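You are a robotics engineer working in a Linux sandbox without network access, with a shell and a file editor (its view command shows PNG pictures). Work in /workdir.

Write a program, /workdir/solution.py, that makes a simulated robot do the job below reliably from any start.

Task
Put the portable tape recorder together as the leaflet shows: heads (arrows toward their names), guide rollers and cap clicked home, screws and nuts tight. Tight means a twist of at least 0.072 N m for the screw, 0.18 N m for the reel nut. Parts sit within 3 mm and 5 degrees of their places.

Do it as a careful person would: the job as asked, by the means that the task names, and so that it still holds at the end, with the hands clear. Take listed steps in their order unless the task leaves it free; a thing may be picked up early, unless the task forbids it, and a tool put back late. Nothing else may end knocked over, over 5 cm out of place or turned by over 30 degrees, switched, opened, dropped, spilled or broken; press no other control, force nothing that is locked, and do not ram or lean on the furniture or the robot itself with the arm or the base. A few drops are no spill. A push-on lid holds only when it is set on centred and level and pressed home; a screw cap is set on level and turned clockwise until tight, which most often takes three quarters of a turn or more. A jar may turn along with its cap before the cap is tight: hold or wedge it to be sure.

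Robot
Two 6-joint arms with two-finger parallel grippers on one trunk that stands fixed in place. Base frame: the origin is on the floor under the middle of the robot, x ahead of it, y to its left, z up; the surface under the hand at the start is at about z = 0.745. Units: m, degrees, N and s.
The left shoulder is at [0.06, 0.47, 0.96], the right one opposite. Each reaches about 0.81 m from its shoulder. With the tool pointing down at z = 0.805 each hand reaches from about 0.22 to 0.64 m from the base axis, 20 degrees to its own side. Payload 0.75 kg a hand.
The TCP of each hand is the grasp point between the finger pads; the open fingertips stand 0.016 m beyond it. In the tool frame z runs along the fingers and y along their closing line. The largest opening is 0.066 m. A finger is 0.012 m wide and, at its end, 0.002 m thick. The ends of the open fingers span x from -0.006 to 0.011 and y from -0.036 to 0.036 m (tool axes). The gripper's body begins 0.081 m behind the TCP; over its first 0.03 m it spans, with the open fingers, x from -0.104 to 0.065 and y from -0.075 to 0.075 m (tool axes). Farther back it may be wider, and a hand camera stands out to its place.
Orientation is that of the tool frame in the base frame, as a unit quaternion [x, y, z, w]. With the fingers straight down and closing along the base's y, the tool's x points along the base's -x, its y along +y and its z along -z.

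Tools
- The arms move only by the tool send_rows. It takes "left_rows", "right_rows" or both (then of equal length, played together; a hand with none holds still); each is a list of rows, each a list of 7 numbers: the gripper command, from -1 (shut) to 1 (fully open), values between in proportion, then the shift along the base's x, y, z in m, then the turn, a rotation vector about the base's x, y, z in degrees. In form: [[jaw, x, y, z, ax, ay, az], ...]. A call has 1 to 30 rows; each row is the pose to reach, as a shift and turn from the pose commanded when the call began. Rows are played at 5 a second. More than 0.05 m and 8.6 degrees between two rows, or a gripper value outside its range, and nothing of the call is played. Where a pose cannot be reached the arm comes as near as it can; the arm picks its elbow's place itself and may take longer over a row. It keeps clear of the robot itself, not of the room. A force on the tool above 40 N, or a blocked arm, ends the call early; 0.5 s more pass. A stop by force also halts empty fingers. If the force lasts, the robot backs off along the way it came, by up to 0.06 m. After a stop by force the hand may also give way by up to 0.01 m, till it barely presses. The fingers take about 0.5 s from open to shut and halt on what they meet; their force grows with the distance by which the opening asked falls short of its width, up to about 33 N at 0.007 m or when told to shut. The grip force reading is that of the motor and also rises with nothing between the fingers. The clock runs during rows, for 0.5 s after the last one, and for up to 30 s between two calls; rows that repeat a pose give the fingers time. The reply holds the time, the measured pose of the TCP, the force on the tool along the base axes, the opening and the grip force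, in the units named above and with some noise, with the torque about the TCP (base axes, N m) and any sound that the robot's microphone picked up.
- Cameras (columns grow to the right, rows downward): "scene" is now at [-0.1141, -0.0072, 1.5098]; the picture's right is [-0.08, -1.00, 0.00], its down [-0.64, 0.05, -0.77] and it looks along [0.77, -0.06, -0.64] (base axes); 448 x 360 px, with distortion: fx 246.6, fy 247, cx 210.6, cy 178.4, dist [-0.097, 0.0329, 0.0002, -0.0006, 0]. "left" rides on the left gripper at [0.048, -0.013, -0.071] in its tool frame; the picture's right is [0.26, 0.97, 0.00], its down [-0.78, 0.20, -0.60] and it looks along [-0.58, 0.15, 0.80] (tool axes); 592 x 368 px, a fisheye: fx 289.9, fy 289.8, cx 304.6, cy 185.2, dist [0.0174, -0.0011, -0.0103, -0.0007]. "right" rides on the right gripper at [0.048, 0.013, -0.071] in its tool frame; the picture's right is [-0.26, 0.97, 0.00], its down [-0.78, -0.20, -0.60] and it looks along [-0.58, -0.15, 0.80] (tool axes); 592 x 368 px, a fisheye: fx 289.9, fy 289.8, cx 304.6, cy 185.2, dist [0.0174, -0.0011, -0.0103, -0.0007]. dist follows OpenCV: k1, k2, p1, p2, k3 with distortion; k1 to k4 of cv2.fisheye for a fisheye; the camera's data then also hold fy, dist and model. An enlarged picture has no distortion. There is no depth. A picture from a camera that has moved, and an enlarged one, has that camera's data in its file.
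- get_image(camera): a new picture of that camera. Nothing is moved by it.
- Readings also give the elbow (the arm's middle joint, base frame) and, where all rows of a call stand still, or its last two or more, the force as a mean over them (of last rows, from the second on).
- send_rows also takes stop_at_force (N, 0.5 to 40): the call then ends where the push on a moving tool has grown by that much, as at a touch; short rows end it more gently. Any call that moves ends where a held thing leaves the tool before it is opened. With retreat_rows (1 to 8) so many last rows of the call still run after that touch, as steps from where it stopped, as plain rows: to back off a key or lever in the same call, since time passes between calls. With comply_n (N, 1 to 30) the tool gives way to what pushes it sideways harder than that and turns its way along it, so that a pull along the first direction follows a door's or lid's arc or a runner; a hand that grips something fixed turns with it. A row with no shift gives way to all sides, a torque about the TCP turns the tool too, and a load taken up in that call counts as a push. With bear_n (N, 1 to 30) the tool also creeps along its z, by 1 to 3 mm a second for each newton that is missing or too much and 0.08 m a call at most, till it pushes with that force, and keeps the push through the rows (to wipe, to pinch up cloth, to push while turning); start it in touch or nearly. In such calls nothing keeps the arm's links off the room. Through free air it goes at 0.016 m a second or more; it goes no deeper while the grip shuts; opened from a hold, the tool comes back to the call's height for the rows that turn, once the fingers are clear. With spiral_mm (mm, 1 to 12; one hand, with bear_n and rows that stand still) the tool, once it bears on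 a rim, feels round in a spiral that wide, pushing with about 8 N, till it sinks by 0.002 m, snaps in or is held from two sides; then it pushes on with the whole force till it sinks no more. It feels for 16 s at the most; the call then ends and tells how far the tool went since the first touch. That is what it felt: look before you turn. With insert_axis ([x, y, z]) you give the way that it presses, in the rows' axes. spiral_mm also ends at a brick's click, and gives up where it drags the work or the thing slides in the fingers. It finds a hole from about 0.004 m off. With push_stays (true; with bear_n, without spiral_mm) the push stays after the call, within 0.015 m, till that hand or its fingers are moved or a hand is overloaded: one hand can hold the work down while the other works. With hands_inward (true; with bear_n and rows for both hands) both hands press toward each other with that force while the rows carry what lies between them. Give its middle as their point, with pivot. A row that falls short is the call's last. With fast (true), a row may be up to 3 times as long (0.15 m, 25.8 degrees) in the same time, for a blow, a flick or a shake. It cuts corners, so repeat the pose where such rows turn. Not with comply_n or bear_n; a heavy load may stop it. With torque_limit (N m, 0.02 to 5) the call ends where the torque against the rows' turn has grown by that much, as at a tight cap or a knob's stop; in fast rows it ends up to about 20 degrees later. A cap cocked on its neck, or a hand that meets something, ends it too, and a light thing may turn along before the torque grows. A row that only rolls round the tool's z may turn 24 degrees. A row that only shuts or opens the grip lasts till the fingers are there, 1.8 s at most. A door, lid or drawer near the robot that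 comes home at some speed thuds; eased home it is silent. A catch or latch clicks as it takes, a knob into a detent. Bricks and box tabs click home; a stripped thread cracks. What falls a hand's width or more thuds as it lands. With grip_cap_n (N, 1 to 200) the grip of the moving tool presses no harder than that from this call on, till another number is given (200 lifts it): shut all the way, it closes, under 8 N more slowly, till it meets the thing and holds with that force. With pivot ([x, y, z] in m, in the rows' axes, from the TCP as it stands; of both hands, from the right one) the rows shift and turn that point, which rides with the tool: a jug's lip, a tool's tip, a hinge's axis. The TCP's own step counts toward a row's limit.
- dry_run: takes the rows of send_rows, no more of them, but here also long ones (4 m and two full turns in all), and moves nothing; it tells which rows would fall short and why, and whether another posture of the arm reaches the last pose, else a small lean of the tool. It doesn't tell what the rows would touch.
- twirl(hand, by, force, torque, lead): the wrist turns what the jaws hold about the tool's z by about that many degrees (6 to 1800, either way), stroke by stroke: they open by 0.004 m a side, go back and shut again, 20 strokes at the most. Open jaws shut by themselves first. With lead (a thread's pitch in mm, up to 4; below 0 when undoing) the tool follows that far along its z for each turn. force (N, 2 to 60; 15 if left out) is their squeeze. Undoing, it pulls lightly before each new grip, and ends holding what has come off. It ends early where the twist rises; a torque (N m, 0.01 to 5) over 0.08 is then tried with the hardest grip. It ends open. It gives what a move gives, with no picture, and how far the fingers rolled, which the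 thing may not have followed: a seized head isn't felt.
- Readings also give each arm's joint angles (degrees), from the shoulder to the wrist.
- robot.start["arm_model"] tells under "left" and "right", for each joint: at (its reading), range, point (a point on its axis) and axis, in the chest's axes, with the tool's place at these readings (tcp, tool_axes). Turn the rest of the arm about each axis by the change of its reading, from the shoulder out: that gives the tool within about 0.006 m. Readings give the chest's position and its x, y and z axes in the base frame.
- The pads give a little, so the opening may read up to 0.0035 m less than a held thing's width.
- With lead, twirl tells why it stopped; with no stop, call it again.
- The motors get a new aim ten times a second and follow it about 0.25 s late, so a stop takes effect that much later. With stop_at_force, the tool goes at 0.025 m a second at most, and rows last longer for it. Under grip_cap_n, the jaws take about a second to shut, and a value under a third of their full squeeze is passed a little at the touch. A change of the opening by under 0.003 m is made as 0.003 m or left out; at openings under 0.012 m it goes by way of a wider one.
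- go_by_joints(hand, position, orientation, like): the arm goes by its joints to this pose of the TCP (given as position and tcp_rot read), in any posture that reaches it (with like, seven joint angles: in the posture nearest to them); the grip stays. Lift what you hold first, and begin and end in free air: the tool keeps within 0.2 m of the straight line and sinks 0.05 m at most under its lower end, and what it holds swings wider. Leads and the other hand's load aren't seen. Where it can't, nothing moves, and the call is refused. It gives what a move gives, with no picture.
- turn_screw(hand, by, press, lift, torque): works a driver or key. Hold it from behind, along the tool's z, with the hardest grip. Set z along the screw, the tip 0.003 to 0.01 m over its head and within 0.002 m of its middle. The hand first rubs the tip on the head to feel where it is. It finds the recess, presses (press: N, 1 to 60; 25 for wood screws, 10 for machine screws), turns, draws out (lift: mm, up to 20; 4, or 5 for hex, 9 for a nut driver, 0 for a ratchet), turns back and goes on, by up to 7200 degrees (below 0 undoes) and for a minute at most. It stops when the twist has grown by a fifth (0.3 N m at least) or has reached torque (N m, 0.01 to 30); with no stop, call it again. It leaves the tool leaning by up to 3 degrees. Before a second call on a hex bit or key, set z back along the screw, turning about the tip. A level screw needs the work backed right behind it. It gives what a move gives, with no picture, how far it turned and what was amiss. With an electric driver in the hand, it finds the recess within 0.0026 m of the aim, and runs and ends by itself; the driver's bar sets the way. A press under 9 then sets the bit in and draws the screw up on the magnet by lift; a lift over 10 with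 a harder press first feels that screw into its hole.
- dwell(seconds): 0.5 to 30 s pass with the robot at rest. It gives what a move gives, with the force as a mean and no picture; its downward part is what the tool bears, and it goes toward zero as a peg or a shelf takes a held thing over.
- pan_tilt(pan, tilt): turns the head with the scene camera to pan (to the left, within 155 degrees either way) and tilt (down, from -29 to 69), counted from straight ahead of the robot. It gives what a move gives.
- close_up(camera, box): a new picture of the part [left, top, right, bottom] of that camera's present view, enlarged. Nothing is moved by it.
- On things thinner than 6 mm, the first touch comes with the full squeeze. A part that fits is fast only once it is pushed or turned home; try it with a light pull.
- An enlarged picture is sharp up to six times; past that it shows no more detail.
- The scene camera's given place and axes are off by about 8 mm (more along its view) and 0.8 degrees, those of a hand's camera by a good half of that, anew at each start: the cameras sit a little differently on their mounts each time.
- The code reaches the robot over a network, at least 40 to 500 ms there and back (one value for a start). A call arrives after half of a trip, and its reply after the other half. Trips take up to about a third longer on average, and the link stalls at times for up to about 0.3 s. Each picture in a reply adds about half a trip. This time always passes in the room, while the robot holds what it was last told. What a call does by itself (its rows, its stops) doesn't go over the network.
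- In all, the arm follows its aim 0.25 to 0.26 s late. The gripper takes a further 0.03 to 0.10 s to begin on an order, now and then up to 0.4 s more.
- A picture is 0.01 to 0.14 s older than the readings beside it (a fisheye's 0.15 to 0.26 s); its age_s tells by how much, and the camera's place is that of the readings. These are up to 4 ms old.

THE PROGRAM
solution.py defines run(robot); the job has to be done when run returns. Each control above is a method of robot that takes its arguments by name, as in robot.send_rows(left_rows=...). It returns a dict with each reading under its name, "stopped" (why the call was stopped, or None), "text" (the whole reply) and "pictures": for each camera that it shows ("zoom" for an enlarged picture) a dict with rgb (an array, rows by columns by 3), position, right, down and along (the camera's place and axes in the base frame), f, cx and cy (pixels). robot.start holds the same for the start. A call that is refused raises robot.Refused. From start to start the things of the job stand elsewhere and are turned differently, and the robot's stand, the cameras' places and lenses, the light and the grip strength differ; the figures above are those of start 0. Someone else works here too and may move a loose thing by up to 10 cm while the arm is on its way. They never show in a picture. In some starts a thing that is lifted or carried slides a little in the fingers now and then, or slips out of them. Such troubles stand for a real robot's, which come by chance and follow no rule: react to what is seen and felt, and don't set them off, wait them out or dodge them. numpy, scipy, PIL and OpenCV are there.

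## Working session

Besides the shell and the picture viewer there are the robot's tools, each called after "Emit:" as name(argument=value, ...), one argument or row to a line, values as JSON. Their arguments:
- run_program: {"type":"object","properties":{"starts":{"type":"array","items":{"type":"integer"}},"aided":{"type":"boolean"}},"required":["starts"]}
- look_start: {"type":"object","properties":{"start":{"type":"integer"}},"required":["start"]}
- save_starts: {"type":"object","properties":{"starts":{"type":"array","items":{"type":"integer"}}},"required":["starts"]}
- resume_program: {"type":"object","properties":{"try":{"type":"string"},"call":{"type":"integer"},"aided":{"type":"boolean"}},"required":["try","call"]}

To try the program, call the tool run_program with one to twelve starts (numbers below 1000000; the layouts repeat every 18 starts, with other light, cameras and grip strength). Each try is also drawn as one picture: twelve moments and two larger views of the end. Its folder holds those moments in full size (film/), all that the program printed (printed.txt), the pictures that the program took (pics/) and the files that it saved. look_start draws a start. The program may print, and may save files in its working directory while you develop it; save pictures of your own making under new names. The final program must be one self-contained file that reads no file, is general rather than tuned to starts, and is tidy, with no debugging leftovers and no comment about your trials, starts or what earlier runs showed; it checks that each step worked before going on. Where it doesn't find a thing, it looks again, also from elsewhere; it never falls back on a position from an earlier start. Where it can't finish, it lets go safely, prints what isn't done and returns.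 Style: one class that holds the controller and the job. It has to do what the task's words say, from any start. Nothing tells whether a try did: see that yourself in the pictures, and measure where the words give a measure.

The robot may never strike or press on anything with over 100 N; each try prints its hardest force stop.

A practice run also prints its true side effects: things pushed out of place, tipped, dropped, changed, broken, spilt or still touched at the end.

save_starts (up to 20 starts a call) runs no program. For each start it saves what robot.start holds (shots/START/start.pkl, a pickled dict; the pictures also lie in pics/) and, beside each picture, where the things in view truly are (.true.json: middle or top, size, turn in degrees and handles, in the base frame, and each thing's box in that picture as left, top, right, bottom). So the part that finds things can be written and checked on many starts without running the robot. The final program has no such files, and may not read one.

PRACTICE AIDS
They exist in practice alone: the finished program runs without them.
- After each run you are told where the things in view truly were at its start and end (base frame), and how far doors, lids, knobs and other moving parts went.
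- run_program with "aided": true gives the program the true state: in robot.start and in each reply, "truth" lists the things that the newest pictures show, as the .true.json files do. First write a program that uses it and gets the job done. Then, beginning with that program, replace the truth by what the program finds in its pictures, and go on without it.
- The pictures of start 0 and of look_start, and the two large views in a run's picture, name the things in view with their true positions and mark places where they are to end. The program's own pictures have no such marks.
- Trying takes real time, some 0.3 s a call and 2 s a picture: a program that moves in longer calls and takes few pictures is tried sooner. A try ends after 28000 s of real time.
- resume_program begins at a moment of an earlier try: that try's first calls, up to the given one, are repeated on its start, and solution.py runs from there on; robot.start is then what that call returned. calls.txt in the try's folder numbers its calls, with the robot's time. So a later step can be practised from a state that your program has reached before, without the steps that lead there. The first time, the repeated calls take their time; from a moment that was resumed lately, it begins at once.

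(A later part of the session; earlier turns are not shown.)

View /tmp/m.png

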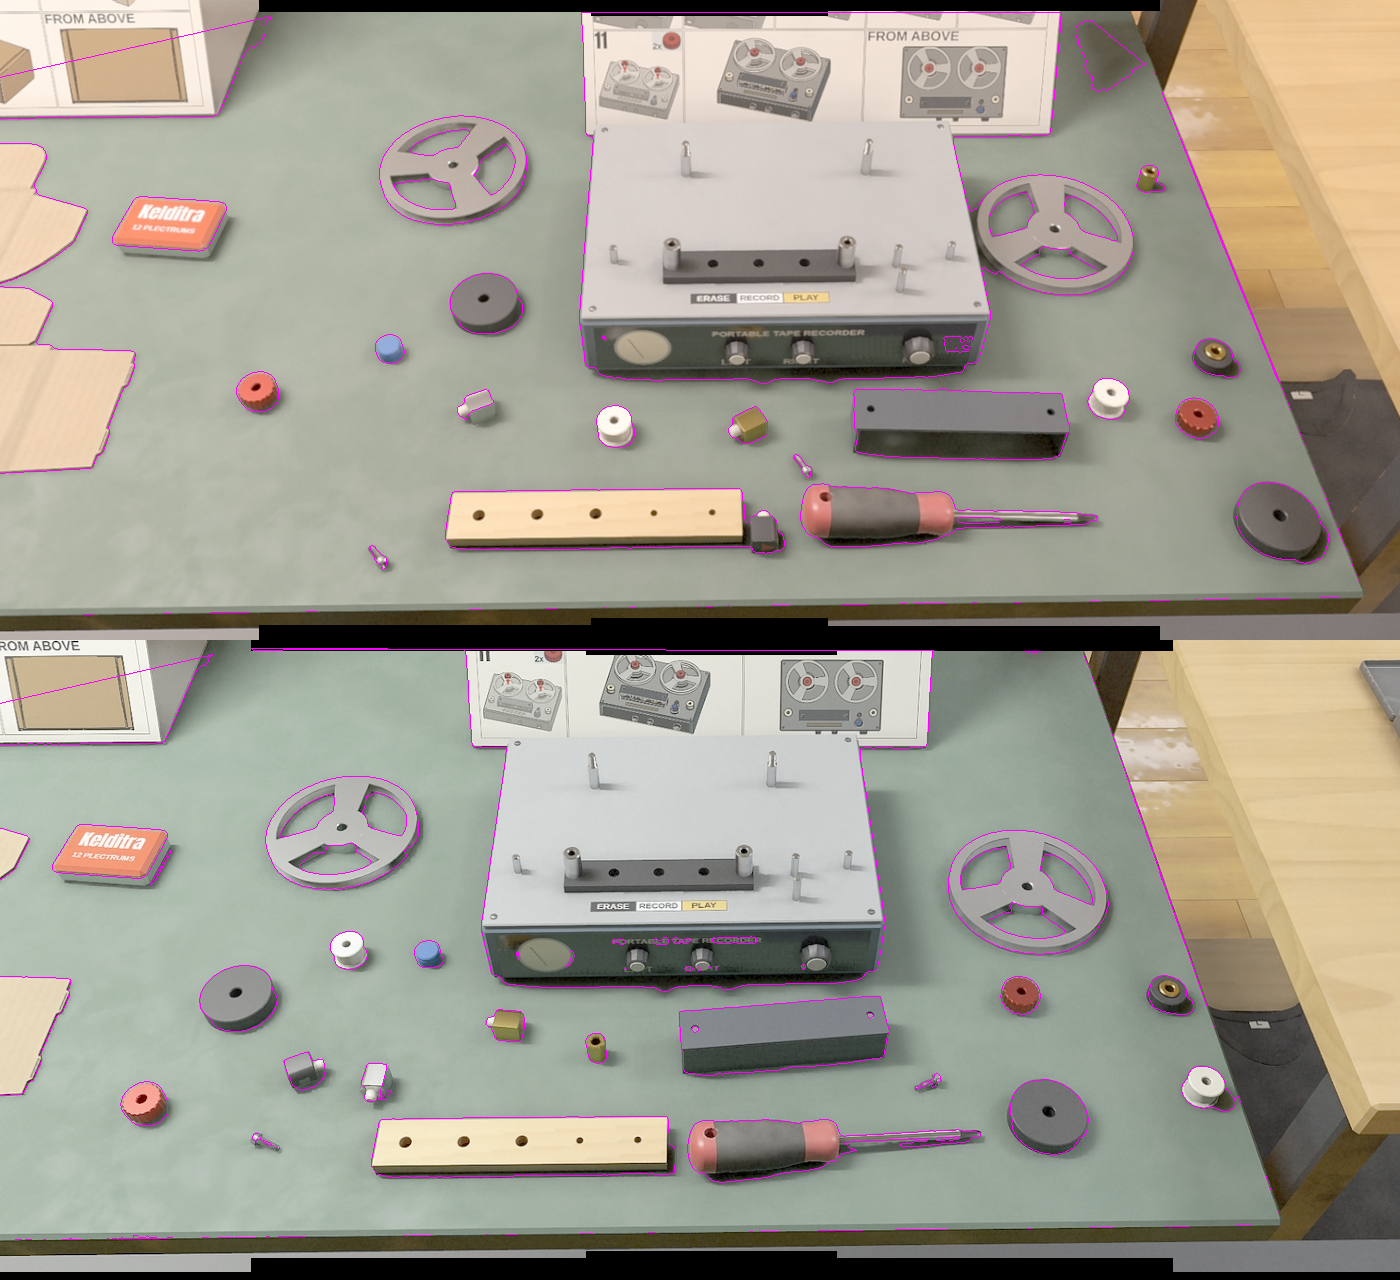

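```bash
cd /workdir; cat dev/src/d_plan.py dev/src/f_job.py
```

```text
# ---------------------------------------------------------------- choosing grasps
# A relief is a map of the heights of everything on the table, in cells of a millimetre.

MAP_CORNER, MAP_SIZE = np.array([0.1, -0.75]), (850, 1500)
LEANS, TURNS = np.arange(-140, 141, 5), np.arange(-240, 241, 10)
PAD_MIDDLE, PAD_HALF, FINGERTIP = 2.9, 5, 16


def cells(points):
    return ((points[..., :2] - MAP_CORNER) / MM).astype(np.int32).clip(0, np.array(MAP_SIZE) - 1)


def heights_at(relief, points):
    cell = cells(points)
    return relief[cell[..., 0], cell[..., 1]]


def reliefs_of(floor, shape):
    """The relief with its things grown by 1, 4 and 12 mm."""
    relief = floor.copy()
    for body in sorted(lumps(shape), key=lambda body: body.points[:, 2].max()):
        cv2.fillConvexPoly(relief, cv2.convexHull(cells(body.points)[:, ::-1].copy()), float(body.points[:, 2].max()))
    return [cv2.dilate(relief, cv2.getStructuringElement(cv2.MORPH_ELLIPSE, (2 * grown + 1,) * 2)) for grown in (1, 4, 12)]


def headroom(relief, poses, points):
    """For each pose, how far (mm) the lowest of some points that ride with it stays above a relief."""
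    spots = np.float32(points) @ np.float32(poses[:, :3, :3]).transpose(0, 2, 1) + np.float32(poses[:, None, :3, 3])
    return (spots[..., 2] - heights_at(relief, spots)).min(1) / MM


def tools_for(holds, leans, room):
    """Tool poses that take holds with the middle of the pads, or nearer their lower corner where room (mm) is short."""
    tools = holds @ leaning(0, leans)
    sine, cosine = tools[..., 2, 0], np.maximum(-tools[..., 2, 2], 0.3)
    inset = np.minimum(PAD_HALF, 0.5 * room / np.maximum(abs(sine), 1e-3))
    x, z = PAD_MIDDLE - np.sign(sine) * (PAD_HALF - inset), FINGERTIP - (room - inset * abs(sine)) / cosine
    tools[..., :3, 3] -= (x[..., None] * tools[..., :3, 0] + z[..., None] * tools[..., :3, 2]) * MM
    return tools


def rise_for(tools, relief, gap):
    """How far (mm) tool poses must be raised for the fingertips to clear a relief."""
    return np.maximum(-headroom(relief, tools, hand_points(gap)[0]), 0)


def tool_costs(hand, tools, reliefs, gap, give=1):
    """How bad tool poses are for an arm, if they may be raised by `give` mm over what stands around; infinite if unfit."""
    flat = tools.reshape(-1, 4, 4)
    costs = ramp(180 - tilt_of(flat), 5, 61) + np.where(abs(flat[:, 2, 1]) < 0.25, 0, np.inf)
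    able = np.isfinite(costs)
    costs[able] += strain(hand, flat[able])
    able = np.isfinite(costs)
    flat, body = flat[able], hand_points(gap)[1]
    needed, wished = (rise_for(flat, relief, gap) for relief in reliefs[:2])
    costs[able] += (np.where(needed > give, np.inf, 0.15 * needed) + 0.1 * wished.clip(max=8)
                    + ramp(-headroom(reliefs[1], flat, body) - wished.clip(max=give), -15, -3)
                    + 0.5 * (headroom(reliefs[2], flat, body) < 3))
    return costs.reshape(tools.shape[:-2])


def copies(part, pose):
    """The poses that are the same as one, for a part that is symmetric about its axis."""
    return pose @ turn("z", np.arange(0, 360, part.period if abs(pose[2, 2]) > 0.9 else 360))


def grasp_costs(part, poses, reliefs, give=1):
    """Costs by pose, hand, hold and lean."""
    tools = tools_for((poses[:, None] @ part.holds)[:, :, None], LEANS, part.room)
    return np.stack([tool_costs(hand, tools, reliefs, part.width + 9, give) for hand in HANDS], 1)


def footprint(part):
    """Points all through a part."""
    points = []
    for body in lumps(part.shape):
        points += [np.linspace(body.points.mean(0), corner, 2 + int(part.radius / 0.008)) for corner in body.points]
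    return np.unique((np.vstack(points) / 0.004).round() * 0.004, axis=0)


def parking_poses(part, reliefs, bare):
    """Ways to put a part down on bare spots of the table."""
    space = cv2.distanceTransform(np.uint8(bare & (reliefs[0] < TABLE + MM)), cv2.DIST_L2, 3)[::10, ::10]
    spots = np.stack(np.indices(space.shape), -1) * 10 * MM + MAP_CORNER
    poses = []
    for anchor in ((0.34, 0), (0.42, 0), (0.38, 0.14), (0.38, -0.14), (0.42, 0.3), (0.42, -0.3)):
        merit = np.minimum(space * MM, part.radius + 0.03) - 0.25 * np.linalg.norm(spots - anchor, axis=-1)
        spot = frame(origin=(*spots[np.unravel_index(merit.argmax(), merit.shape)], TABLE))
        poses += [spot @ turn("z", np.arange(0, 360, 15)) @ rest for rest in part.rests]
    blocked = np.float32(cv2.dilate(np.uint8(~bare), np.ones((13, 13), np.uint8)) | (reliefs[2] > TABLE + MM)) * 2
    return [each[headroom(blocked, each, footprint(part)) > 0] for each in poses]


def first_leg(part, pose, goals, goal_costs, reliefs, bare, barred=()):
    """The first move on the cheapest way from a resting pose to one of the goals, if need be over spots on the table."""
    starts = copies(part, pose)
    give = min(np.ptp(carry(pose, corners_of(part.shape))[:, 2]) / MM / 2 - 1, 9)
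    start_costs = grasp_costs(part, starts, reliefs, give)
    for hand, lean in barred:
        start_costs[:, HANDS.index(hand), :, abs(LEANS - lean) < 8] += 3
    ends, end_costs = goals, goal_costs
    if (start_costs.min(0) + goal_costs.min(0)).min() > 3:
        groups = [each for each in parking_poses(part, reliefs, bare) if len(each)]
        spots = np.concatenate(groups or [np.zeros((0, 4, 4))])
        costs = grasp_costs(part, spots, reliefs)
        leaving = np.concatenate([np.broadcast_to(block.min(0), block.shape) if part.period < 90 and abs(each[0, 2, 2]) > 0.9
                                  else block for each, block in zip(groups, np.split(costs, np.cumsum([len(g) for g in groups])))]
                                 or [costs])
        ends = np.concatenate([goals, spots])
        for _ in range(3):
            onward = (leaving + end_costs.min(0)).min((1, 2, 3)) + 2.5
            end_costs = np.concatenate([goal_costs, costs + onward[:, None, None, None]])
    totals = start_costs.min(0) + end_costs.min(0)
    hand, hold, lean = np.unravel_index(totals.argmin(), totals.shape)
    start, end = (each[:, hand, hold, lean].argmin() for each in (start_costs, end_costs))
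    rise = rise_for(tools_for(starts[start] @ part.holds[hold], LEANS[[lean]], part.room), reliefs[1], part.width + 9)[0]
    return SimpleNamespace(cost=totals.min(), rise=min(rise, give), hand=HANDS[hand], hold=part.holds[hold], lean=LEANS[lean],
                           start=starts[start], end=ends[end], last=end < len(goals))


def best_stroke(part, pose, reliefs, penalty, anywhere):
    """The hand, grasp and turn (degrees) that turn a fitted part best, with a penalty for each of the TURNS."""
    costs = grasp_costs(part, pose @ turn("z", np.arange(0, 360, 10)), reliefs)
    back, forth = (np.maximum.accumulate([np.roll(costs, -way * step, 0) for step in range(25)]) for way in (-1, 1))
    totals = np.concatenate([back[:0:-1], forth])[:, :36 if anywhere else 1] + penalty[:, None, None, None, None]
    by, start, hand, hold, lean = np.unravel_index(totals.argmin(), totals.shape)
    return SimpleNamespace(cost=totals.min(), hand=HANDS[hand], by=TURNS[by],
                           grasp=tools_for(turn("z", 10 * start) @ part.holds[hold], LEANS[lean], part.room))

    # ---- fitting

    def slide(self, hand, tool, goal, rest):
        """Lowers the held part till it is `rest` mm over its goal. Where it catches, it circles under a light push."""
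        radii = [1.2, 2.2, 3]
        while (height := self.height_above(hand, goal)) > rest + 1:
            self.follow(hand, line(tool(height), tool(max(height - 5, rest - 3)), 2))
            now = self.height_above(hand, goal)
            if now > max(height - 1.5, rest + 1):
                if not radii:
                    return False
                circle = disc(radii.pop(0), corners=8)
                self.follow(hand, [shift(*spot) @ tool(now - 1) for spot in (*circle / 2, *circle, (0, 0))], pushes=[3] * 17)
        return True

    def press(self, hand, most):
        """Pushes straight down ever harder, till a snap is heard."""
        self.snapped = False
        for push in np.linspace(10, most, 5):
            if self.follow(hand, [self.tool(hand)] * 3, pushes=push - np.array([4, 2, 0])) or self.snapped:
                break
        self.follow(hand, [self.tool(hand)] * 2)
        return self.snapped

    def swing(self, hand, seat, by, drop=0, push=0):
        """Turns the gripped part about its seat's axis."""
        start, centre = self.tool(hand), (self.recorder() @ seat.pose)[:3, 3]
        shares = np.linspace(0, 1, int(abs(by) / 8) + 3)[1:]
        self.follow(hand, [shift(z=-drop * share) @ swung(start, centre, by * share) for share in shares], pushes=[push] * len(shares))

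    def inspect(self, hand, thing):
        """Measures how a part sits on its seat."""
        view = self.look(hand)
        self.sight_recorder(view)
        guess = frame(origin=(*thing.seat.pose[:2, 3], thing.pose[2, 3])) @ turn("z", yaw_of(thing.pose))
        loose = 0.5 if thing.name != "head cover" else 1.5
        found = fit(self.restated(view, thing), thing.kind.shape, self.recorder() @ guess, spread((loose, loose, 2), (2, 2, 5)), 3)
        thing.pose = inv(self.recorder()) @ found.pose
        return found.score

    def height_of(self, thing):
        return (thing.pose - thing.seat.pose)[2, 3] / MM

    def upright(self, thing):
        """The pose in the world that a fitted part has when it stands straight on its seat."""
        return self.recorder() @ thing.seat.pose @ shift(z=self.height_of(thing)) @ turn("z", yaw_of(thing.pose))

    def insert(self, seat):
        """Fetches a part and slides it onto its seat as far as it goes freely."""
        hand, goal = self.fetch(seat)
        thing = self.held

        def tool(height):
            return shift(z=height) @ self.recorder() @ goal @ inv(thing.pose)

        for _ in range(4):
            self.offer(hand, seat, tool)
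            if self.slide(hand, tool, goal, seat.rest):
                break
        else:
            raise Mishap(f"the {seat.name} does not go onto its place")
        thing.done = seat.task == "set"
        if seat.task == "screw":
            self.swing(hand, seat, -50, 1, 4)
        elif seat.task == "click" and thing.kind.period < 360:
            thing.done = self.press(hand, 25)
        self.follow(hand, [self.tool(hand)])
        self.release(hand)
        thing.pose, thing.seat = inv(self.recorder()) @ thing.pose, seat
        self.inspect(hand, thing)
        return thing

    def clasp(self, thing, stroke):
        """Grips a fitted part."""
        hand, wide = stroke.hand, thing.kind.width + 9
        self.travel(hand, shift(z=22) @ self.upright(thing) @ stroke.grasp, wide)
        self.inspect(hand, thing)
        self.settle(hand, shift(z=8) @ self.upright(thing) @ stroke.grasp, 0.8)
        self.settle(hand, self.upright(thing) @ stroke.grasp, 0.7, 4)
        self.grip(hand, 0)

    def unclasp(self, hand, thing):
        self.grip(hand, thing.kind.width + 9)
        self.glide(hand, line(self.tool(hand), shift(z=22) @ self.tool(hand), 8))
        self.inspect(hand, thing)

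    def aim_head(self, thing):
        """Turns a head's arrow toward its name, or as far that way as the hand can; once there, presses it home."""
        left = abs(wrapped(yaw_of(thing.pose) + TURNS))
        stroke = best_stroke(thing.kind, self.upright(thing), self.reliefs(thing), left / 40 + 2 * (left > 7) + abs(TURNS) / 500, False)
        if not np.isfinite(stroke.cost):
            raise Mishap(f"the {thing.name} cannot be turned")
        self.clasp(thing, stroke)
        left = wrapped(yaw_of(thing.pose) + stroke.by)
        by = stroke.by - left * (abs(left) < 12)
        self.swing(stroke.hand, thing.seat, by, 0, 2)
        thing.pose = thing.pose @ turn("z", by)
        if abs(left) < 12 and not thing.done:
            thing.done = self.press(stroke.hand, 26)
            thing.pose[2, 3] -= thing.done * self.height_of(thing) * MM
        self.unclasp(stroke.hand, thing)

    def push_home(self, thing):
        """Presses on a part from above with the fingertips."""
        gap = 14 if thing.name == "guide roller" else 0
        top = shift(z=corners_of(thing.kind.shape)[:, 2].max() / MM)
        grasps = tools_for((top @ turn("z", np.arange(0, 360, 10)))[:, None], LEANS, 0.01).reshape(-1, 4, 4)
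        costs = np.array([tool_costs(hand, shift(z=2) @ self.upright(thing) @ grasps, self.reliefs(), gap) for hand in HANDS])
        hand, grasp = HANDS[costs.min(1).argmin()], grasps[costs.min(0).argmin()]
        self.travel(hand, shift(z=20) @ self.upright(thing) @ grasp, 40)
        self.inspect(hand, thing)
        self.settle(hand, shift(z=4) @ self.upright(thing) @ grasp, 0.8, gap=gap or 1)
        self.follow(hand, line(self.tool(hand), shift(z=-2) @ self.upright(thing) @ grasp, 2))
        thing.done |= self.press(hand, 37)
        thing.pose[2, 3] -= thing.done * self.height_of(thing) * MM
        self.glide(hand, line(self.tool(hand), shift(z=22) @ self.tool(hand), 8))
        self.grip(hand, 40)
        self.inspect(hand, thing)

    def click(self, thing):
        """Sees that a part is clicked home, and a head's arrow points at its name."""
        head, pressed = thing.kind.period == 360, False
        for _ in range(7):
            askew = abs(wrapped(yaw_of(thing.pose))) if head else 0
            if thing.done and askew < 2.5:
                return
            if askew > (2.5 if thing.done else 10) or head and not (pressed or thing.done):
                self.aim_head(thing)
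                pressed = abs(wrapped(yaw_of(thing.pose))) < 10
            else:
                self.push_home(thing)
                pressed = False
        raise Mishap(f"the {thing.name} does not click home")
```

```bash
cd /workdir; cat dev/src/e_robot.py
```

```text
# ---------------------------------------------------------------- the robot

LAG = np.radians([[-0.2, -1.6, -0.55, -0.12, -0.3, -0.12], [0.2, -0.5, -0.1, 0.12, -0.05, 0.12]])
PLAY = np.radians([0.4, 1.0, 0.5, 0.3, 0.25, 0.25])
STIFFNESS = np.array([100, 255, 180, 60, 110, 15])
TIP = shift(z=15)
LEAN_BACK = {"left": frame(origin=(0.2, 0.68, 1)) @ leaning(55, 0), "right": frame(origin=(0.2, -0.68, 1)) @ leaning(-55, 0)}
OFFSETS, MOUNT = {"left": slice(0, 6), "right": slice(12, 18)}, {"left": slice(6, 12), "right": slice(18, 24)}
FLEX, PLACE = slice(24, 30), slice(30, 36)
FLEX_SPREAD = spread(0.7, 0.3)


class Mishap(Exception):
    """A step did not work out; the job looks again and tries anew."""


def line(start, end, millimetres, degrees=7.5):
    """Evenly spaced poses from one pose (left out) to another."""
    step = apart(start, end)
    count = int(max(np.linalg.norm(step[:3]) / MM / millimetres, np.degrees(np.linalg.norm(step[3:])) / degrees)) + 1
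    return [nudged(start, step * (i + 1) / count) for i in range(count)]


def jacobian(hand, joints):
    """The tool's shift and turn, in the base's axes, for a turn of each joint."""
    tool, moved = tool_at(hand, joints), tool_at(hand, joints + 1e-5 * np.eye(6))
    return np.c_[moved[:, :3, 3] - tool[:3, 3], rotvec(moved[:, :3, :3] @ tool[:3, :3].T)].T / 1e-5


class Assembler:
    """The controller and the job."""

    def __init__(self, robot):
        self.robot, self.reply = robot, robot.start
        self.arms = {hand: SimpleNamespace(aim=self.joints(hand), lag=LAG.copy(), rising=np.ones(6, bool), jaw=1.0, parked=False,
                                           mount=inv(self.read_pose(hand)) @ camera_pose(robot.start["pictures"][hand]))
                     for hand in HANDS}
        self.errors, self.doubt = np.zeros(36), np.zeros((36, 36))
        for hand in HANDS:
            self.doubt[OFFSETS[hand], OFFSETS[hand]] = np.diag(np.radians([0.5, 0.5, 0.5, 1.5, 1.5, 3.5]) ** 2)
            self.doubt[MOUNT[hand], MOUNT[hand]] = spread((3.5, 3.5, 6), 0.6)
        self.surveyed, self.looked_from = None, np.eye(4)
        self.things, self.held, self.snapped = [], None, False
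        self.floor, self.bare = np.full(MAP_SIZE, TABLE, np.float32), np.ones(MAP_SIZE, bool)

    # ---- where the hands and the recorder are

    def read_pose(self, hand):
        return frame(Rotation.from_quat(self.reply[hand + "_tcp_rot"]).as_matrix(), self.reply[hand + "_position"])

    def joints(self, hand):
        """The motors' angles, made finer than their readings with the help of the tool's pose."""
        mirror = -1 if hand == "left" else 1
        angles = np.radians(self.reply[hand + "_joint angles"])[[0, 1, 3, 4, 5, 6]] * (mirror, 1, 1, mirror, 1, mirror)
        tool, pose = tool_at(hand, angles), self.read_pose(hand)
        miss = np.r_[pose[:3, 3] - tool[:3, 3], rotvec(pose[:3, :3] @ tool[:3, :3].T)]
        weights = np.array([5, 5, 5, 0.8, 0.8, 0.8])
        gain = jacobian(hand, angles) * weights[:, None]
        return angles + np.linalg.solve(gain.T @ gain + np.eye(6), gain.T @ (miss * weights))

    def gap(self, hand):
        return self.reply[hand + "_width"] / MM

    def tool(self, hand, errors=None, joints=None):
        """Where the tool truly is, as far as the pictures have told."""
        errors = self.errors if errors is None else errors
        joints = self.joints(hand) if joints is None else joints
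        return nudged(tool_at(hand, joints + errors[OFFSETS[hand]]), errors[FLEX])

    def mount(self, hand, errors=None):
        return nudged(self.arms[hand].mount, (self.errors if errors is None else errors)[MOUNT[hand]])

    def recorder(self, errors=None):
        return nudged(self.surveyed, (self.errors if errors is None else errors)[PLACE])

    def scenery(self, *without):
        """The shapes of the recorder and of the things that lie about or are fitted, in the world."""
        return placed(lumps(RECORDER.shape), self.recorder()) + [
            body for thing in self.things if not any(thing is other for other in without)
            for body in placed(lumps(thing.kind.shape), self.pose_of(thing))]

    def pose_of(self, thing):
        return self.recorder() @ thing.pose if thing.seat else thing.pose

    def reliefs(self, *without):
        return reliefs_of(self.floor, self.scenery(*without))

    # ---- moving

    def send(self, hand, aims, gaps=None, **options):
        """Plays joint aims as rows; tells why the robot stopped early, if it did."""
        arm = self.arms[hand]
        jaws = [arm.jaw] * len(aims) if gaps is None else np.clip(np.array(gaps) / 33 - 1, -1, 1)
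        for first in range(0, len(aims), 30):
            base, poses = tool_at(hand, arm.aim), tool_at(hand, np.array(aims[first:first + 30]))
            turns = np.degrees(rotvec(poses[:, :3, :3] @ base[:3, :3].T))
            rows = np.c_[jaws[first:first + 30], poses[:, :3, 3] - base[:3, 3], turns]
            self.reply = self.robot.send_rows(**{hand + "_rows": rows.tolist()}, **options)
            arm.aim, arm.jaw, arm.parked = aims[first:first + 30][-1], rows[-1, 0], False
            self.snapped |= "snap" in self.reply["text"]
            stopped = self.reply["stopped"]
            if stopped:
                self.swing_to(hand, self.joints(hand) + arm.lag.mean(0), like=list(self.reply[hand + "_joint angles"]))
                return stopped
        return None

    def swing_to(self, hand, aim, **options):
        """Gives an arm a new aim by its joints, whatever it was told before."""
        pose, self.arms[hand].aim = tool_at(hand, aim), aim
        try:
            self.reply = self.robot.go_by_joints(hand=hand, position=pose[:3, 3].tolist(),
                                                 orientation=Rotation.from_matrix(pose[:3, :3]).as_quat().tolist(), **options)
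        except self.robot.Refused:
            self.arms[hand].aim = self.joints(hand) + self.arms[hand].lag.mean(0)

    def follow(self, hand, tools, gaps=None, pushes=None, **options):
        """Takes the tool through true poses, allowing for the joints' sag and friction, and pushing down (N) if asked."""
        arm, before, aims = self.arms[hand], self.joints(hand), []
        wanted = joints_for(hand, np.array(tools) @ inv(nudged(np.eye(4), self.errors[FLEX]))) - self.errors[OFFSETS[hand]]
        for i, joints in enumerate(wanted):
            moves = abs(joints - before) > np.radians(0.12)
            arm.rising, before = np.where(moves, joints > before, arm.rising), np.where(moves, joints, before)
            aims.append(joints + np.where(arm.rising, arm.lag[1], arm.lag[0]))
            if pushes is not None:
                aims[-1] -= jacobian(hand, joints)[2] * pushes[i] / STIFFNESS
        poses, steps = tool_at(hand, np.array([arm.aim] + aims)), []
        for i in range(len(aims)):
            count = len(line(poses[i], poses[i + 1], 48, 8.4))
            steps += [(i, (k + 1) / count) for k in range(count)]
        ends = [arm.aim] + aims
        return self.send(hand, [ends[i] + share * (ends[i + 1] - ends[i]) for i, share in steps],
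                         None if gaps is None else [np.broadcast_to(gaps, len(aims))[i] for i, _ in steps], **options)

    def glide(self, hand, tools, gaps=None):
        """Follows poses through free air."""
        stopped = self.follow(hand, tools, gaps)
        if stopped:
            raise Mishap(stopped)
        self.learn_lag(hand)

    def learn_lag(self, hand):
        """Notes how far the joints rest behind their aims. Only the shoulder's lag is learnt for each direction apart."""
        arm = self.arms[hand]
        change = arm.aim - self.joints(hand) - np.where(arm.rising, arm.lag[1], arm.lag[0])
        arm.lag += change
        arm.lag[int(not arm.rising[1]), 1] -= change[1]

    def nudge(self, hand, goal):
        """A small, slow step toward a pose. The large joints turn back only for a good reason; the wrist makes up for them."""
        arm, tool = self.arms[hand], self.tool(hand)
        gain, tip = jacobian(hand, self.joints(hand)), (tool @ TIP)[:3, 3]
        gain[:3] += np.cross(gain[3:].T, tip - tool[:3, 3]).T
        miss = np.r_[(goal @ TIP)[:3, 3] - tip, rotvec(goal[:3, :3] @ tool[:3, :3].T)]
        weights, large, options = np.array([1000, 1000, 800, 50, 50, 30]), np.arange(6) < 3, []
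        for flips in np.ndindex(2, 2, 2, 1, 1, 1):
            rising = arm.rising ^ np.bool_(flips)
            found = lsq_linear(np.vstack([gain * weights[:, None], 40 * np.eye(6)]), np.r_[miss * weights, np.zeros(6)],
                               (np.where(large & rising, 0, -1), np.where(large & ~rising, 0, 1)), "bvls")
            options.append((found.cost + 0.3 * sum(flips), found.x))
        step = 0.9 * min(options, key=lambda option: option[0])[1]
        back = (abs(step) > np.radians(0.03)) & ((step > 0) != arm.rising)
        arm.rising = arm.rising ^ back
        step += 0.7 * back * np.sign(step) * PLAY
        stopped = self.send(hand, [arm.aim + step])
        if stopped:
            raise Mishap(stopped)

    def settle(self, hand, goal, within, pace=12, gap=None):
        """Brings the fingertips down to a pose, to within so many millimetres if friction allows."""
        for _ in range(2):
            step = apart(self.tool(hand), goal)
            if np.linalg.norm(step[:3]) > 4.5 * MM or np.linalg.norm(step[3:]) > np.radians(1.5) or gap:
                above = shift(z=1.5) @ goal
                detour = [shift(z=5) @ above] if self.tool(hand)[2, 3] < above[2, 3] + MM else []
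                self.glide(hand, line(self.tool(hand), (detour + [above])[0], pace) + [above] * len(detour), gap)
            gap = None
            for _ in range(6):
                miss = ((self.tool(hand) - goal) @ TIP)[:3, 3] / MM
                if np.hypot(*miss[:2]) < within and abs(miss[2]) < max(1.5 * within, 1.2):
                    self.learn_lag(hand)
                    return
                self.nudge(hand, goal)
            self.learn_lag(hand)

    def travel(self, hand, goal, gap=None):
        """Up, across and down to a pose, clear of everything on the way."""
        self.park(HANDS[hand == "left"])
        here = self.tool(hand)
        first, last = joints_for(hand, here), joints_for(hand, goal)
        count = int(max(np.linalg.norm(goal[:3, 3] - here[:3, 3]) / 0.04, np.degrees(np.linalg.norm(last - first)) / 9)) + 2
        shares = np.linspace(0, 1, count + 1)
        shares = 0.5 * shares + 0.25 * (1 - np.cos(np.pi * shares))
        path = tool_at(hand, first + shares[:, None] * (last - first))
        path[:, :3, 3] = here[:3, 3] + shares[:, None] * (goal[:3, 3] - here[:3, 3])
        points = np.vstack(hand_points(50) + ((carry(self.held.pose, footprint(self.held.kind)),) if self.held else ()))
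        fine = np.array([pose for a, b in zip(path, path[1:]) for pose in line(a, b, 10)])
        rise = (22 - headroom(self.reliefs(self.held)[2], fine, points)) * MM
        height = np.where(rise > 0, fine[:, 2, 3] + rise, 0).max()
        path[:, 2, 3] = np.maximum(path[:, 2, 3], height)
        self.glide(hand, line(here, path[0], 25) + list(path[1:]) + line(path[-1], goal, 20), gap)

    def park(self, hand):
        """Takes an arm out of the other's way and out of the head camera's view."""
        arm, goal = self.arms[hand], LEAN_BACK[hand]
        if not arm.parked:
            here = self.tool(hand)
            if here[2, 3] < 0.95:
                self.follow(hand, line(here, frame(origin=(0, 0, 0.96 - here[2, 3])) @ here, 35))
            self.swing_to(hand, joints_for(hand, goal))
            arm.lag, arm.parked = LAG.copy(), True

    def grip(self, hand, gap, **options):
        return self.send(hand, [self.arms[hand].aim], [gap], **options)

    # ---- looking with a hand's camera

    def look(self, hand, box=(140, 0, 470, 330)):
        """A view from a resting hand. What the arm's flex was elsewhere is forgotten as it moves on."""
        self.send(hand, [self.arms[hand].aim])
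        picture = self.robot.close_up(camera=hand, box=list(box))["pictures"]["zoom"]
        step, self.looked_from = apart(self.looked_from, self.tool(hand)), self.tool(hand)
        kept = np.exp(-np.linalg.norm(step[:3]) / 0.12 - np.linalg.norm(step[3:]) / 0.7)
        self.errors[FLEX] *= kept
        self.doubt[FLEX] *= kept
        self.doubt[:, FLEX] *= kept
        self.doubt[FLEX, FLEX] += (1 - kept ** 2) * FLEX_SPREAD
        view = make_view(picture, np.eye(4))
        view.hand = hand
        return self.restated(view)

    def restated(self, view, *without):
        """The view with the camera's pose as now believed, and with all that can hide things from it but those given."""
        tool = self.tool(view.hand)
        view.pose = tool @ self.mount(view.hand)
        view.screens = placed(fingers_shape(self.gap(view.hand), 75, 1), tool)
        for thing in self.things:
            if not any(thing is other for other in without):
                if thing is self.held:
                    view.screens += placed(lumps(thing.kind.shape), tool @ thing.pose)
                elif thing.seat:
                    view.screens += placed(lumps(thing.kind.shape), self.pose_of(thing))
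        return view

    def observe(self, view, shape, predict, least):
        """Corrects the errors' estimate by where a shape, predicted from them in the camera's frame, shows in a view."""
        guess = predict(self.errors)
        gain = np.array([apart(guess, predict(self.errors + step)) for step in 1e-5 * np.eye(36)]).T / 1e-5
        covariance = gain @ self.doubt @ gain.T + spread(0.15, 0.08)
        found = fit(view, shape, view.pose @ guess, covariance, 8 * (np.trace(covariance[3:, 3:]) > np.radians(0.75) ** 2))
        if found.score < 0.7:
            found = fit(view, shape, view.pose @ guess, 2 * covariance, 8)
        if found.score < least:
            return False
        spreads = self.doubt @ gain.T
        self.errors = self.errors + spreads @ np.linalg.solve(covariance, apart(view.pose @ guess, found.pose))
        self.doubt = self.doubt - spreads @ np.linalg.solve(np.eye(6) + found.information @ covariance, found.information) @ spreads.T
        return True

    def sight_recorder(self, view):
        hand, joints = view.hand, self.joints(view.hand)
        return self.observe(self.restated(view), RECORDER.shape, lambda errors: inv(
            self.tool(hand, errors, joints) @ self.mount(hand, errors)) @ self.recorder(errors), 0.4)

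    def sight_fingers(self, view):
        """The black fingers show best in a picture whose bright parts are flattened."""
        dark = make_view(dict(rgb=np.minimum(view.rgb, np.uint8(np.percentile(view.rgb, 60) * 0.6)), f=view.f,
                              cx=view.centre[0], cy=view.centre[1]), view.pose)
        return self.observe(dark, fingers_shape(self.gap(view.hand)), lambda errors: inv(self.mount(view.hand, errors)), 0.8)

    def calibrate(self, hand):
        """Learns the camera's mount from the fingers, and the joints' offsets from the recorder seen in several postures."""
        reliefs, deck = self.reliefs(), self.recorder()
        middle = deck[:3, 3] + (-0.04, 0.05 if hand == "left" else -0.05, 0)
        outward = np.degrees(np.arctan2(*(middle - SHOULDER[hand])[1::-1]))
        for side, lean in ((0, -30), (35, 25), (-35, -40)):
            options = np.array([frame(origin=middle) @ leaning(outward + side + 180 * (lean < 0) + veer, np.sign(lean) * tilt)
                                @ turn("y", -20) @ shift(z=-back) @ turn("y", 20)
                                for veer in (0, -15, 15) for tilt in abs(lean) + np.array([0, 10, 20]) for back in (110, 150, 190)])
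            self.travel(hand, options[(tool_costs(hand, options, reliefs, 66).clip(max=99)
                                       + 0.02 * np.arange(len(options))).argmin()], 66)
            view = self.look(hand, (120, 0, 488, 368))
            self.sight_fingers(view)
            self.sight_recorder(view)

    # ---- taking and placing

    def sight_resting(self, view, thing, reach):
        """Finds a loose thing in a hand's view, near where it was last seen."""
        part, before = thing.kind, thing.pose
        self.restated(view, thing)
        middle = carry(before, part.middle)
        if reach:
            add_paints(view, mat_tint(view))
            found = find(view, part, np.r_[middle[:2], thing.level], reach, ((2, 2, 1.5), (1, 1, 6)), 0)
            if part.radius > 0.05:
                found = fit(view, part.shape, before, seen_from(inv(before) @ frame(origin=middle), spread((5, 5, 1.5), (1, 1, 4))), 6)
        else:
            found = fit(view, part.shape, before, seen_from(inv(before) @ frame(origin=middle), spread((1, 1, 0.8), (1, 1, 2))), 0)
        if found.score < 0.4:
            raise Mishap(f"the {thing.name} is not where it was")
        alike = copies(part, found.pose)
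        thing.pose = alike[np.einsum("kij,ij->k", alike[:, :3, :3], before[:3, :3]).argmax()]
        return np.degrees(np.linalg.norm(apart(before, thing.pose)[3:])) < 25

    def take(self, thing, leg):
        """Grips a resting thing as planned, after two looks from ever nearer; False if it lies otherwise than thought."""
        hand, part = leg.hand, thing.kind
        thing.pose = leg.start

        def grasp(back=0, up=0):
            return shift(z=up + leg.rise) @ tools_for(thing.pose @ leg.hold, leg.lean, part.room) @ shift(z=-back)

        wide = min(part.width + 9, 66)
        self.travel(hand, grasp(40, 20), min(part.width + 30, 66))
        if not self.sight_resting(self.look(hand), thing, 0.02):
            return False
        self.settle(hand, grasp(10, 12), 1.5, gap=wide)
        self.sight_resting(self.look(hand, (185, 40, 425, 280)), thing, 0)
        self.settle(hand, grasp(4, 8), 0.6)
        self.settle(hand, grasp(), 0.6, 4)
        self.grip(hand, 0)
        thing.pose, self.held = inv(self.tool(hand)) @ thing.pose, thing
        thing.pose[1, 3] -= (thing.pose @ leg.hold)[1, 3]
        self.check_grip(hand)
        self.glide(hand, line(self.tool(hand), shift(z=15) @ self.tool(hand), 6))
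        return True

    def check_grip(self, hand):
        if abs(self.gap(hand) - self.held.kind.width + 2) > 4.5:
            raise Mishap(f"the {self.held.name} is not between the fingers")

    def sight_held(self, view, loose):
        """Measures how the held thing sits between the fingers."""
        thing, tool = self.held, self.tool(view.hand)
        self.check_grip(view.hand)
        self.restated(view, thing)
        doubt = spread((1.5, 0.4, 1.5), (2, 4, 2)) if loose else spread((0.6, 0.3, 0.6), (1, 1.5, 1))
        found = fit(view, thing.kind.shape, tool @ thing.pose, seen_from(inv(thing.pose) @ shift(z=12), doubt), 3)
        if found.score > 0.3:
            thing.pose = inv(tool) @ found.pose

    def offer(self, hand, seat, tool):
        """Holds the part in line with its seat, just clear of the pin or hole."""
        clear = seat.mouth - seat.pose[2, 3] / MM - self.held.kind.lead
        self.travel(hand, tool(clear + 20))
        for loose, height, within in ((True, 7, 1), (False, 3, 0.5)):
            view = self.look(hand)
            self.sight_held(view, loose)
            self.sight_recorder(view)
            self.settle(hand, tool(clear + height), within, 6)

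    def height_above(self, hand, goal):
        """How far (mm) the held part is above its pose in the recorder's frame."""
        return (self.tool(hand) @ self.held.pose)[2, 3] / MM - (self.recorder() @ goal)[2, 3] / MM

    def release(self, hand, up=25):
        """Opens a little, then draws the hand straight up."""
        thing, tool = self.held, self.tool(hand)
        self.grip(hand, min(thing.kind.width + 9, 66))
        thing.pose, self.held = tool @ thing.pose, None
        self.glide(hand, line(self.tool(hand), shift(z=up) @ tool, 8))

    def put_down(self, hand, pose):
        thing = self.held
        self.travel(hand, shift(z=20) @ pose @ inv(thing.pose))
        self.sight_held(self.look(hand), True)
        goal = pose @ inv(thing.pose)
        self.settle(hand, shift(z=6) @ goal, 2)
        self.follow(hand, line(self.tool(hand), shift(z=-1.5) @ goal, 3))
        self.release(hand)
        thing.pose, thing.level = pose, TABLE

    def seat_costs(self, part, seat, reliefs):
        """The poses in which a part may go onto its seat, in the recorder's frame, and their costs by grasp."""
        yaws = np.arange(0, 360, 10 if seat.name != "head cover" else 360)
        goals = seat.pose @ turn("z", yaws)
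        costs = grasp_costs(part, self.recorder() @ shift(z=6 * (seat.task == "screw")) @ goals, reliefs)
        if seat.task == "screw":
            costs = np.max([np.roll(costs, back, 0) for back in range(6)], 0)
        elif part.period == 360:
            costs += abs(wrapped(yaws))[:, None, None, None] / 120
        return goals, costs

    def fetch(self, seat):
        """Takes a part for a seat in a grasp that suits it, handing it over or turning it on the table if need be."""
        for _ in range(8):
            options = []
            for thing in self.things:
                if thing.name == seat.name and not thing.seat:
                    reliefs = self.reliefs(thing)
                    goals, costs = self.seat_costs(thing.kind, seat, reliefs)
                    options.append((first_leg(thing.kind, thing.pose, self.recorder() @ goals, costs, reliefs, self.bare), thing))
            leg, thing = min(options, key=lambda option: option[0].cost)
            if not np.isfinite(leg.cost):
                raise Mishap(f"there is no way to bring the {seat.name} to its place")
            if self.take(thing, leg):
                if leg.last:
                    return leg.hand, inv(self.recorder()) @ leg.end
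                self.put_down(leg.hand, leg.end)
        raise Mishap(f"the {seat.name} could not be brought into a fit grasp")
```

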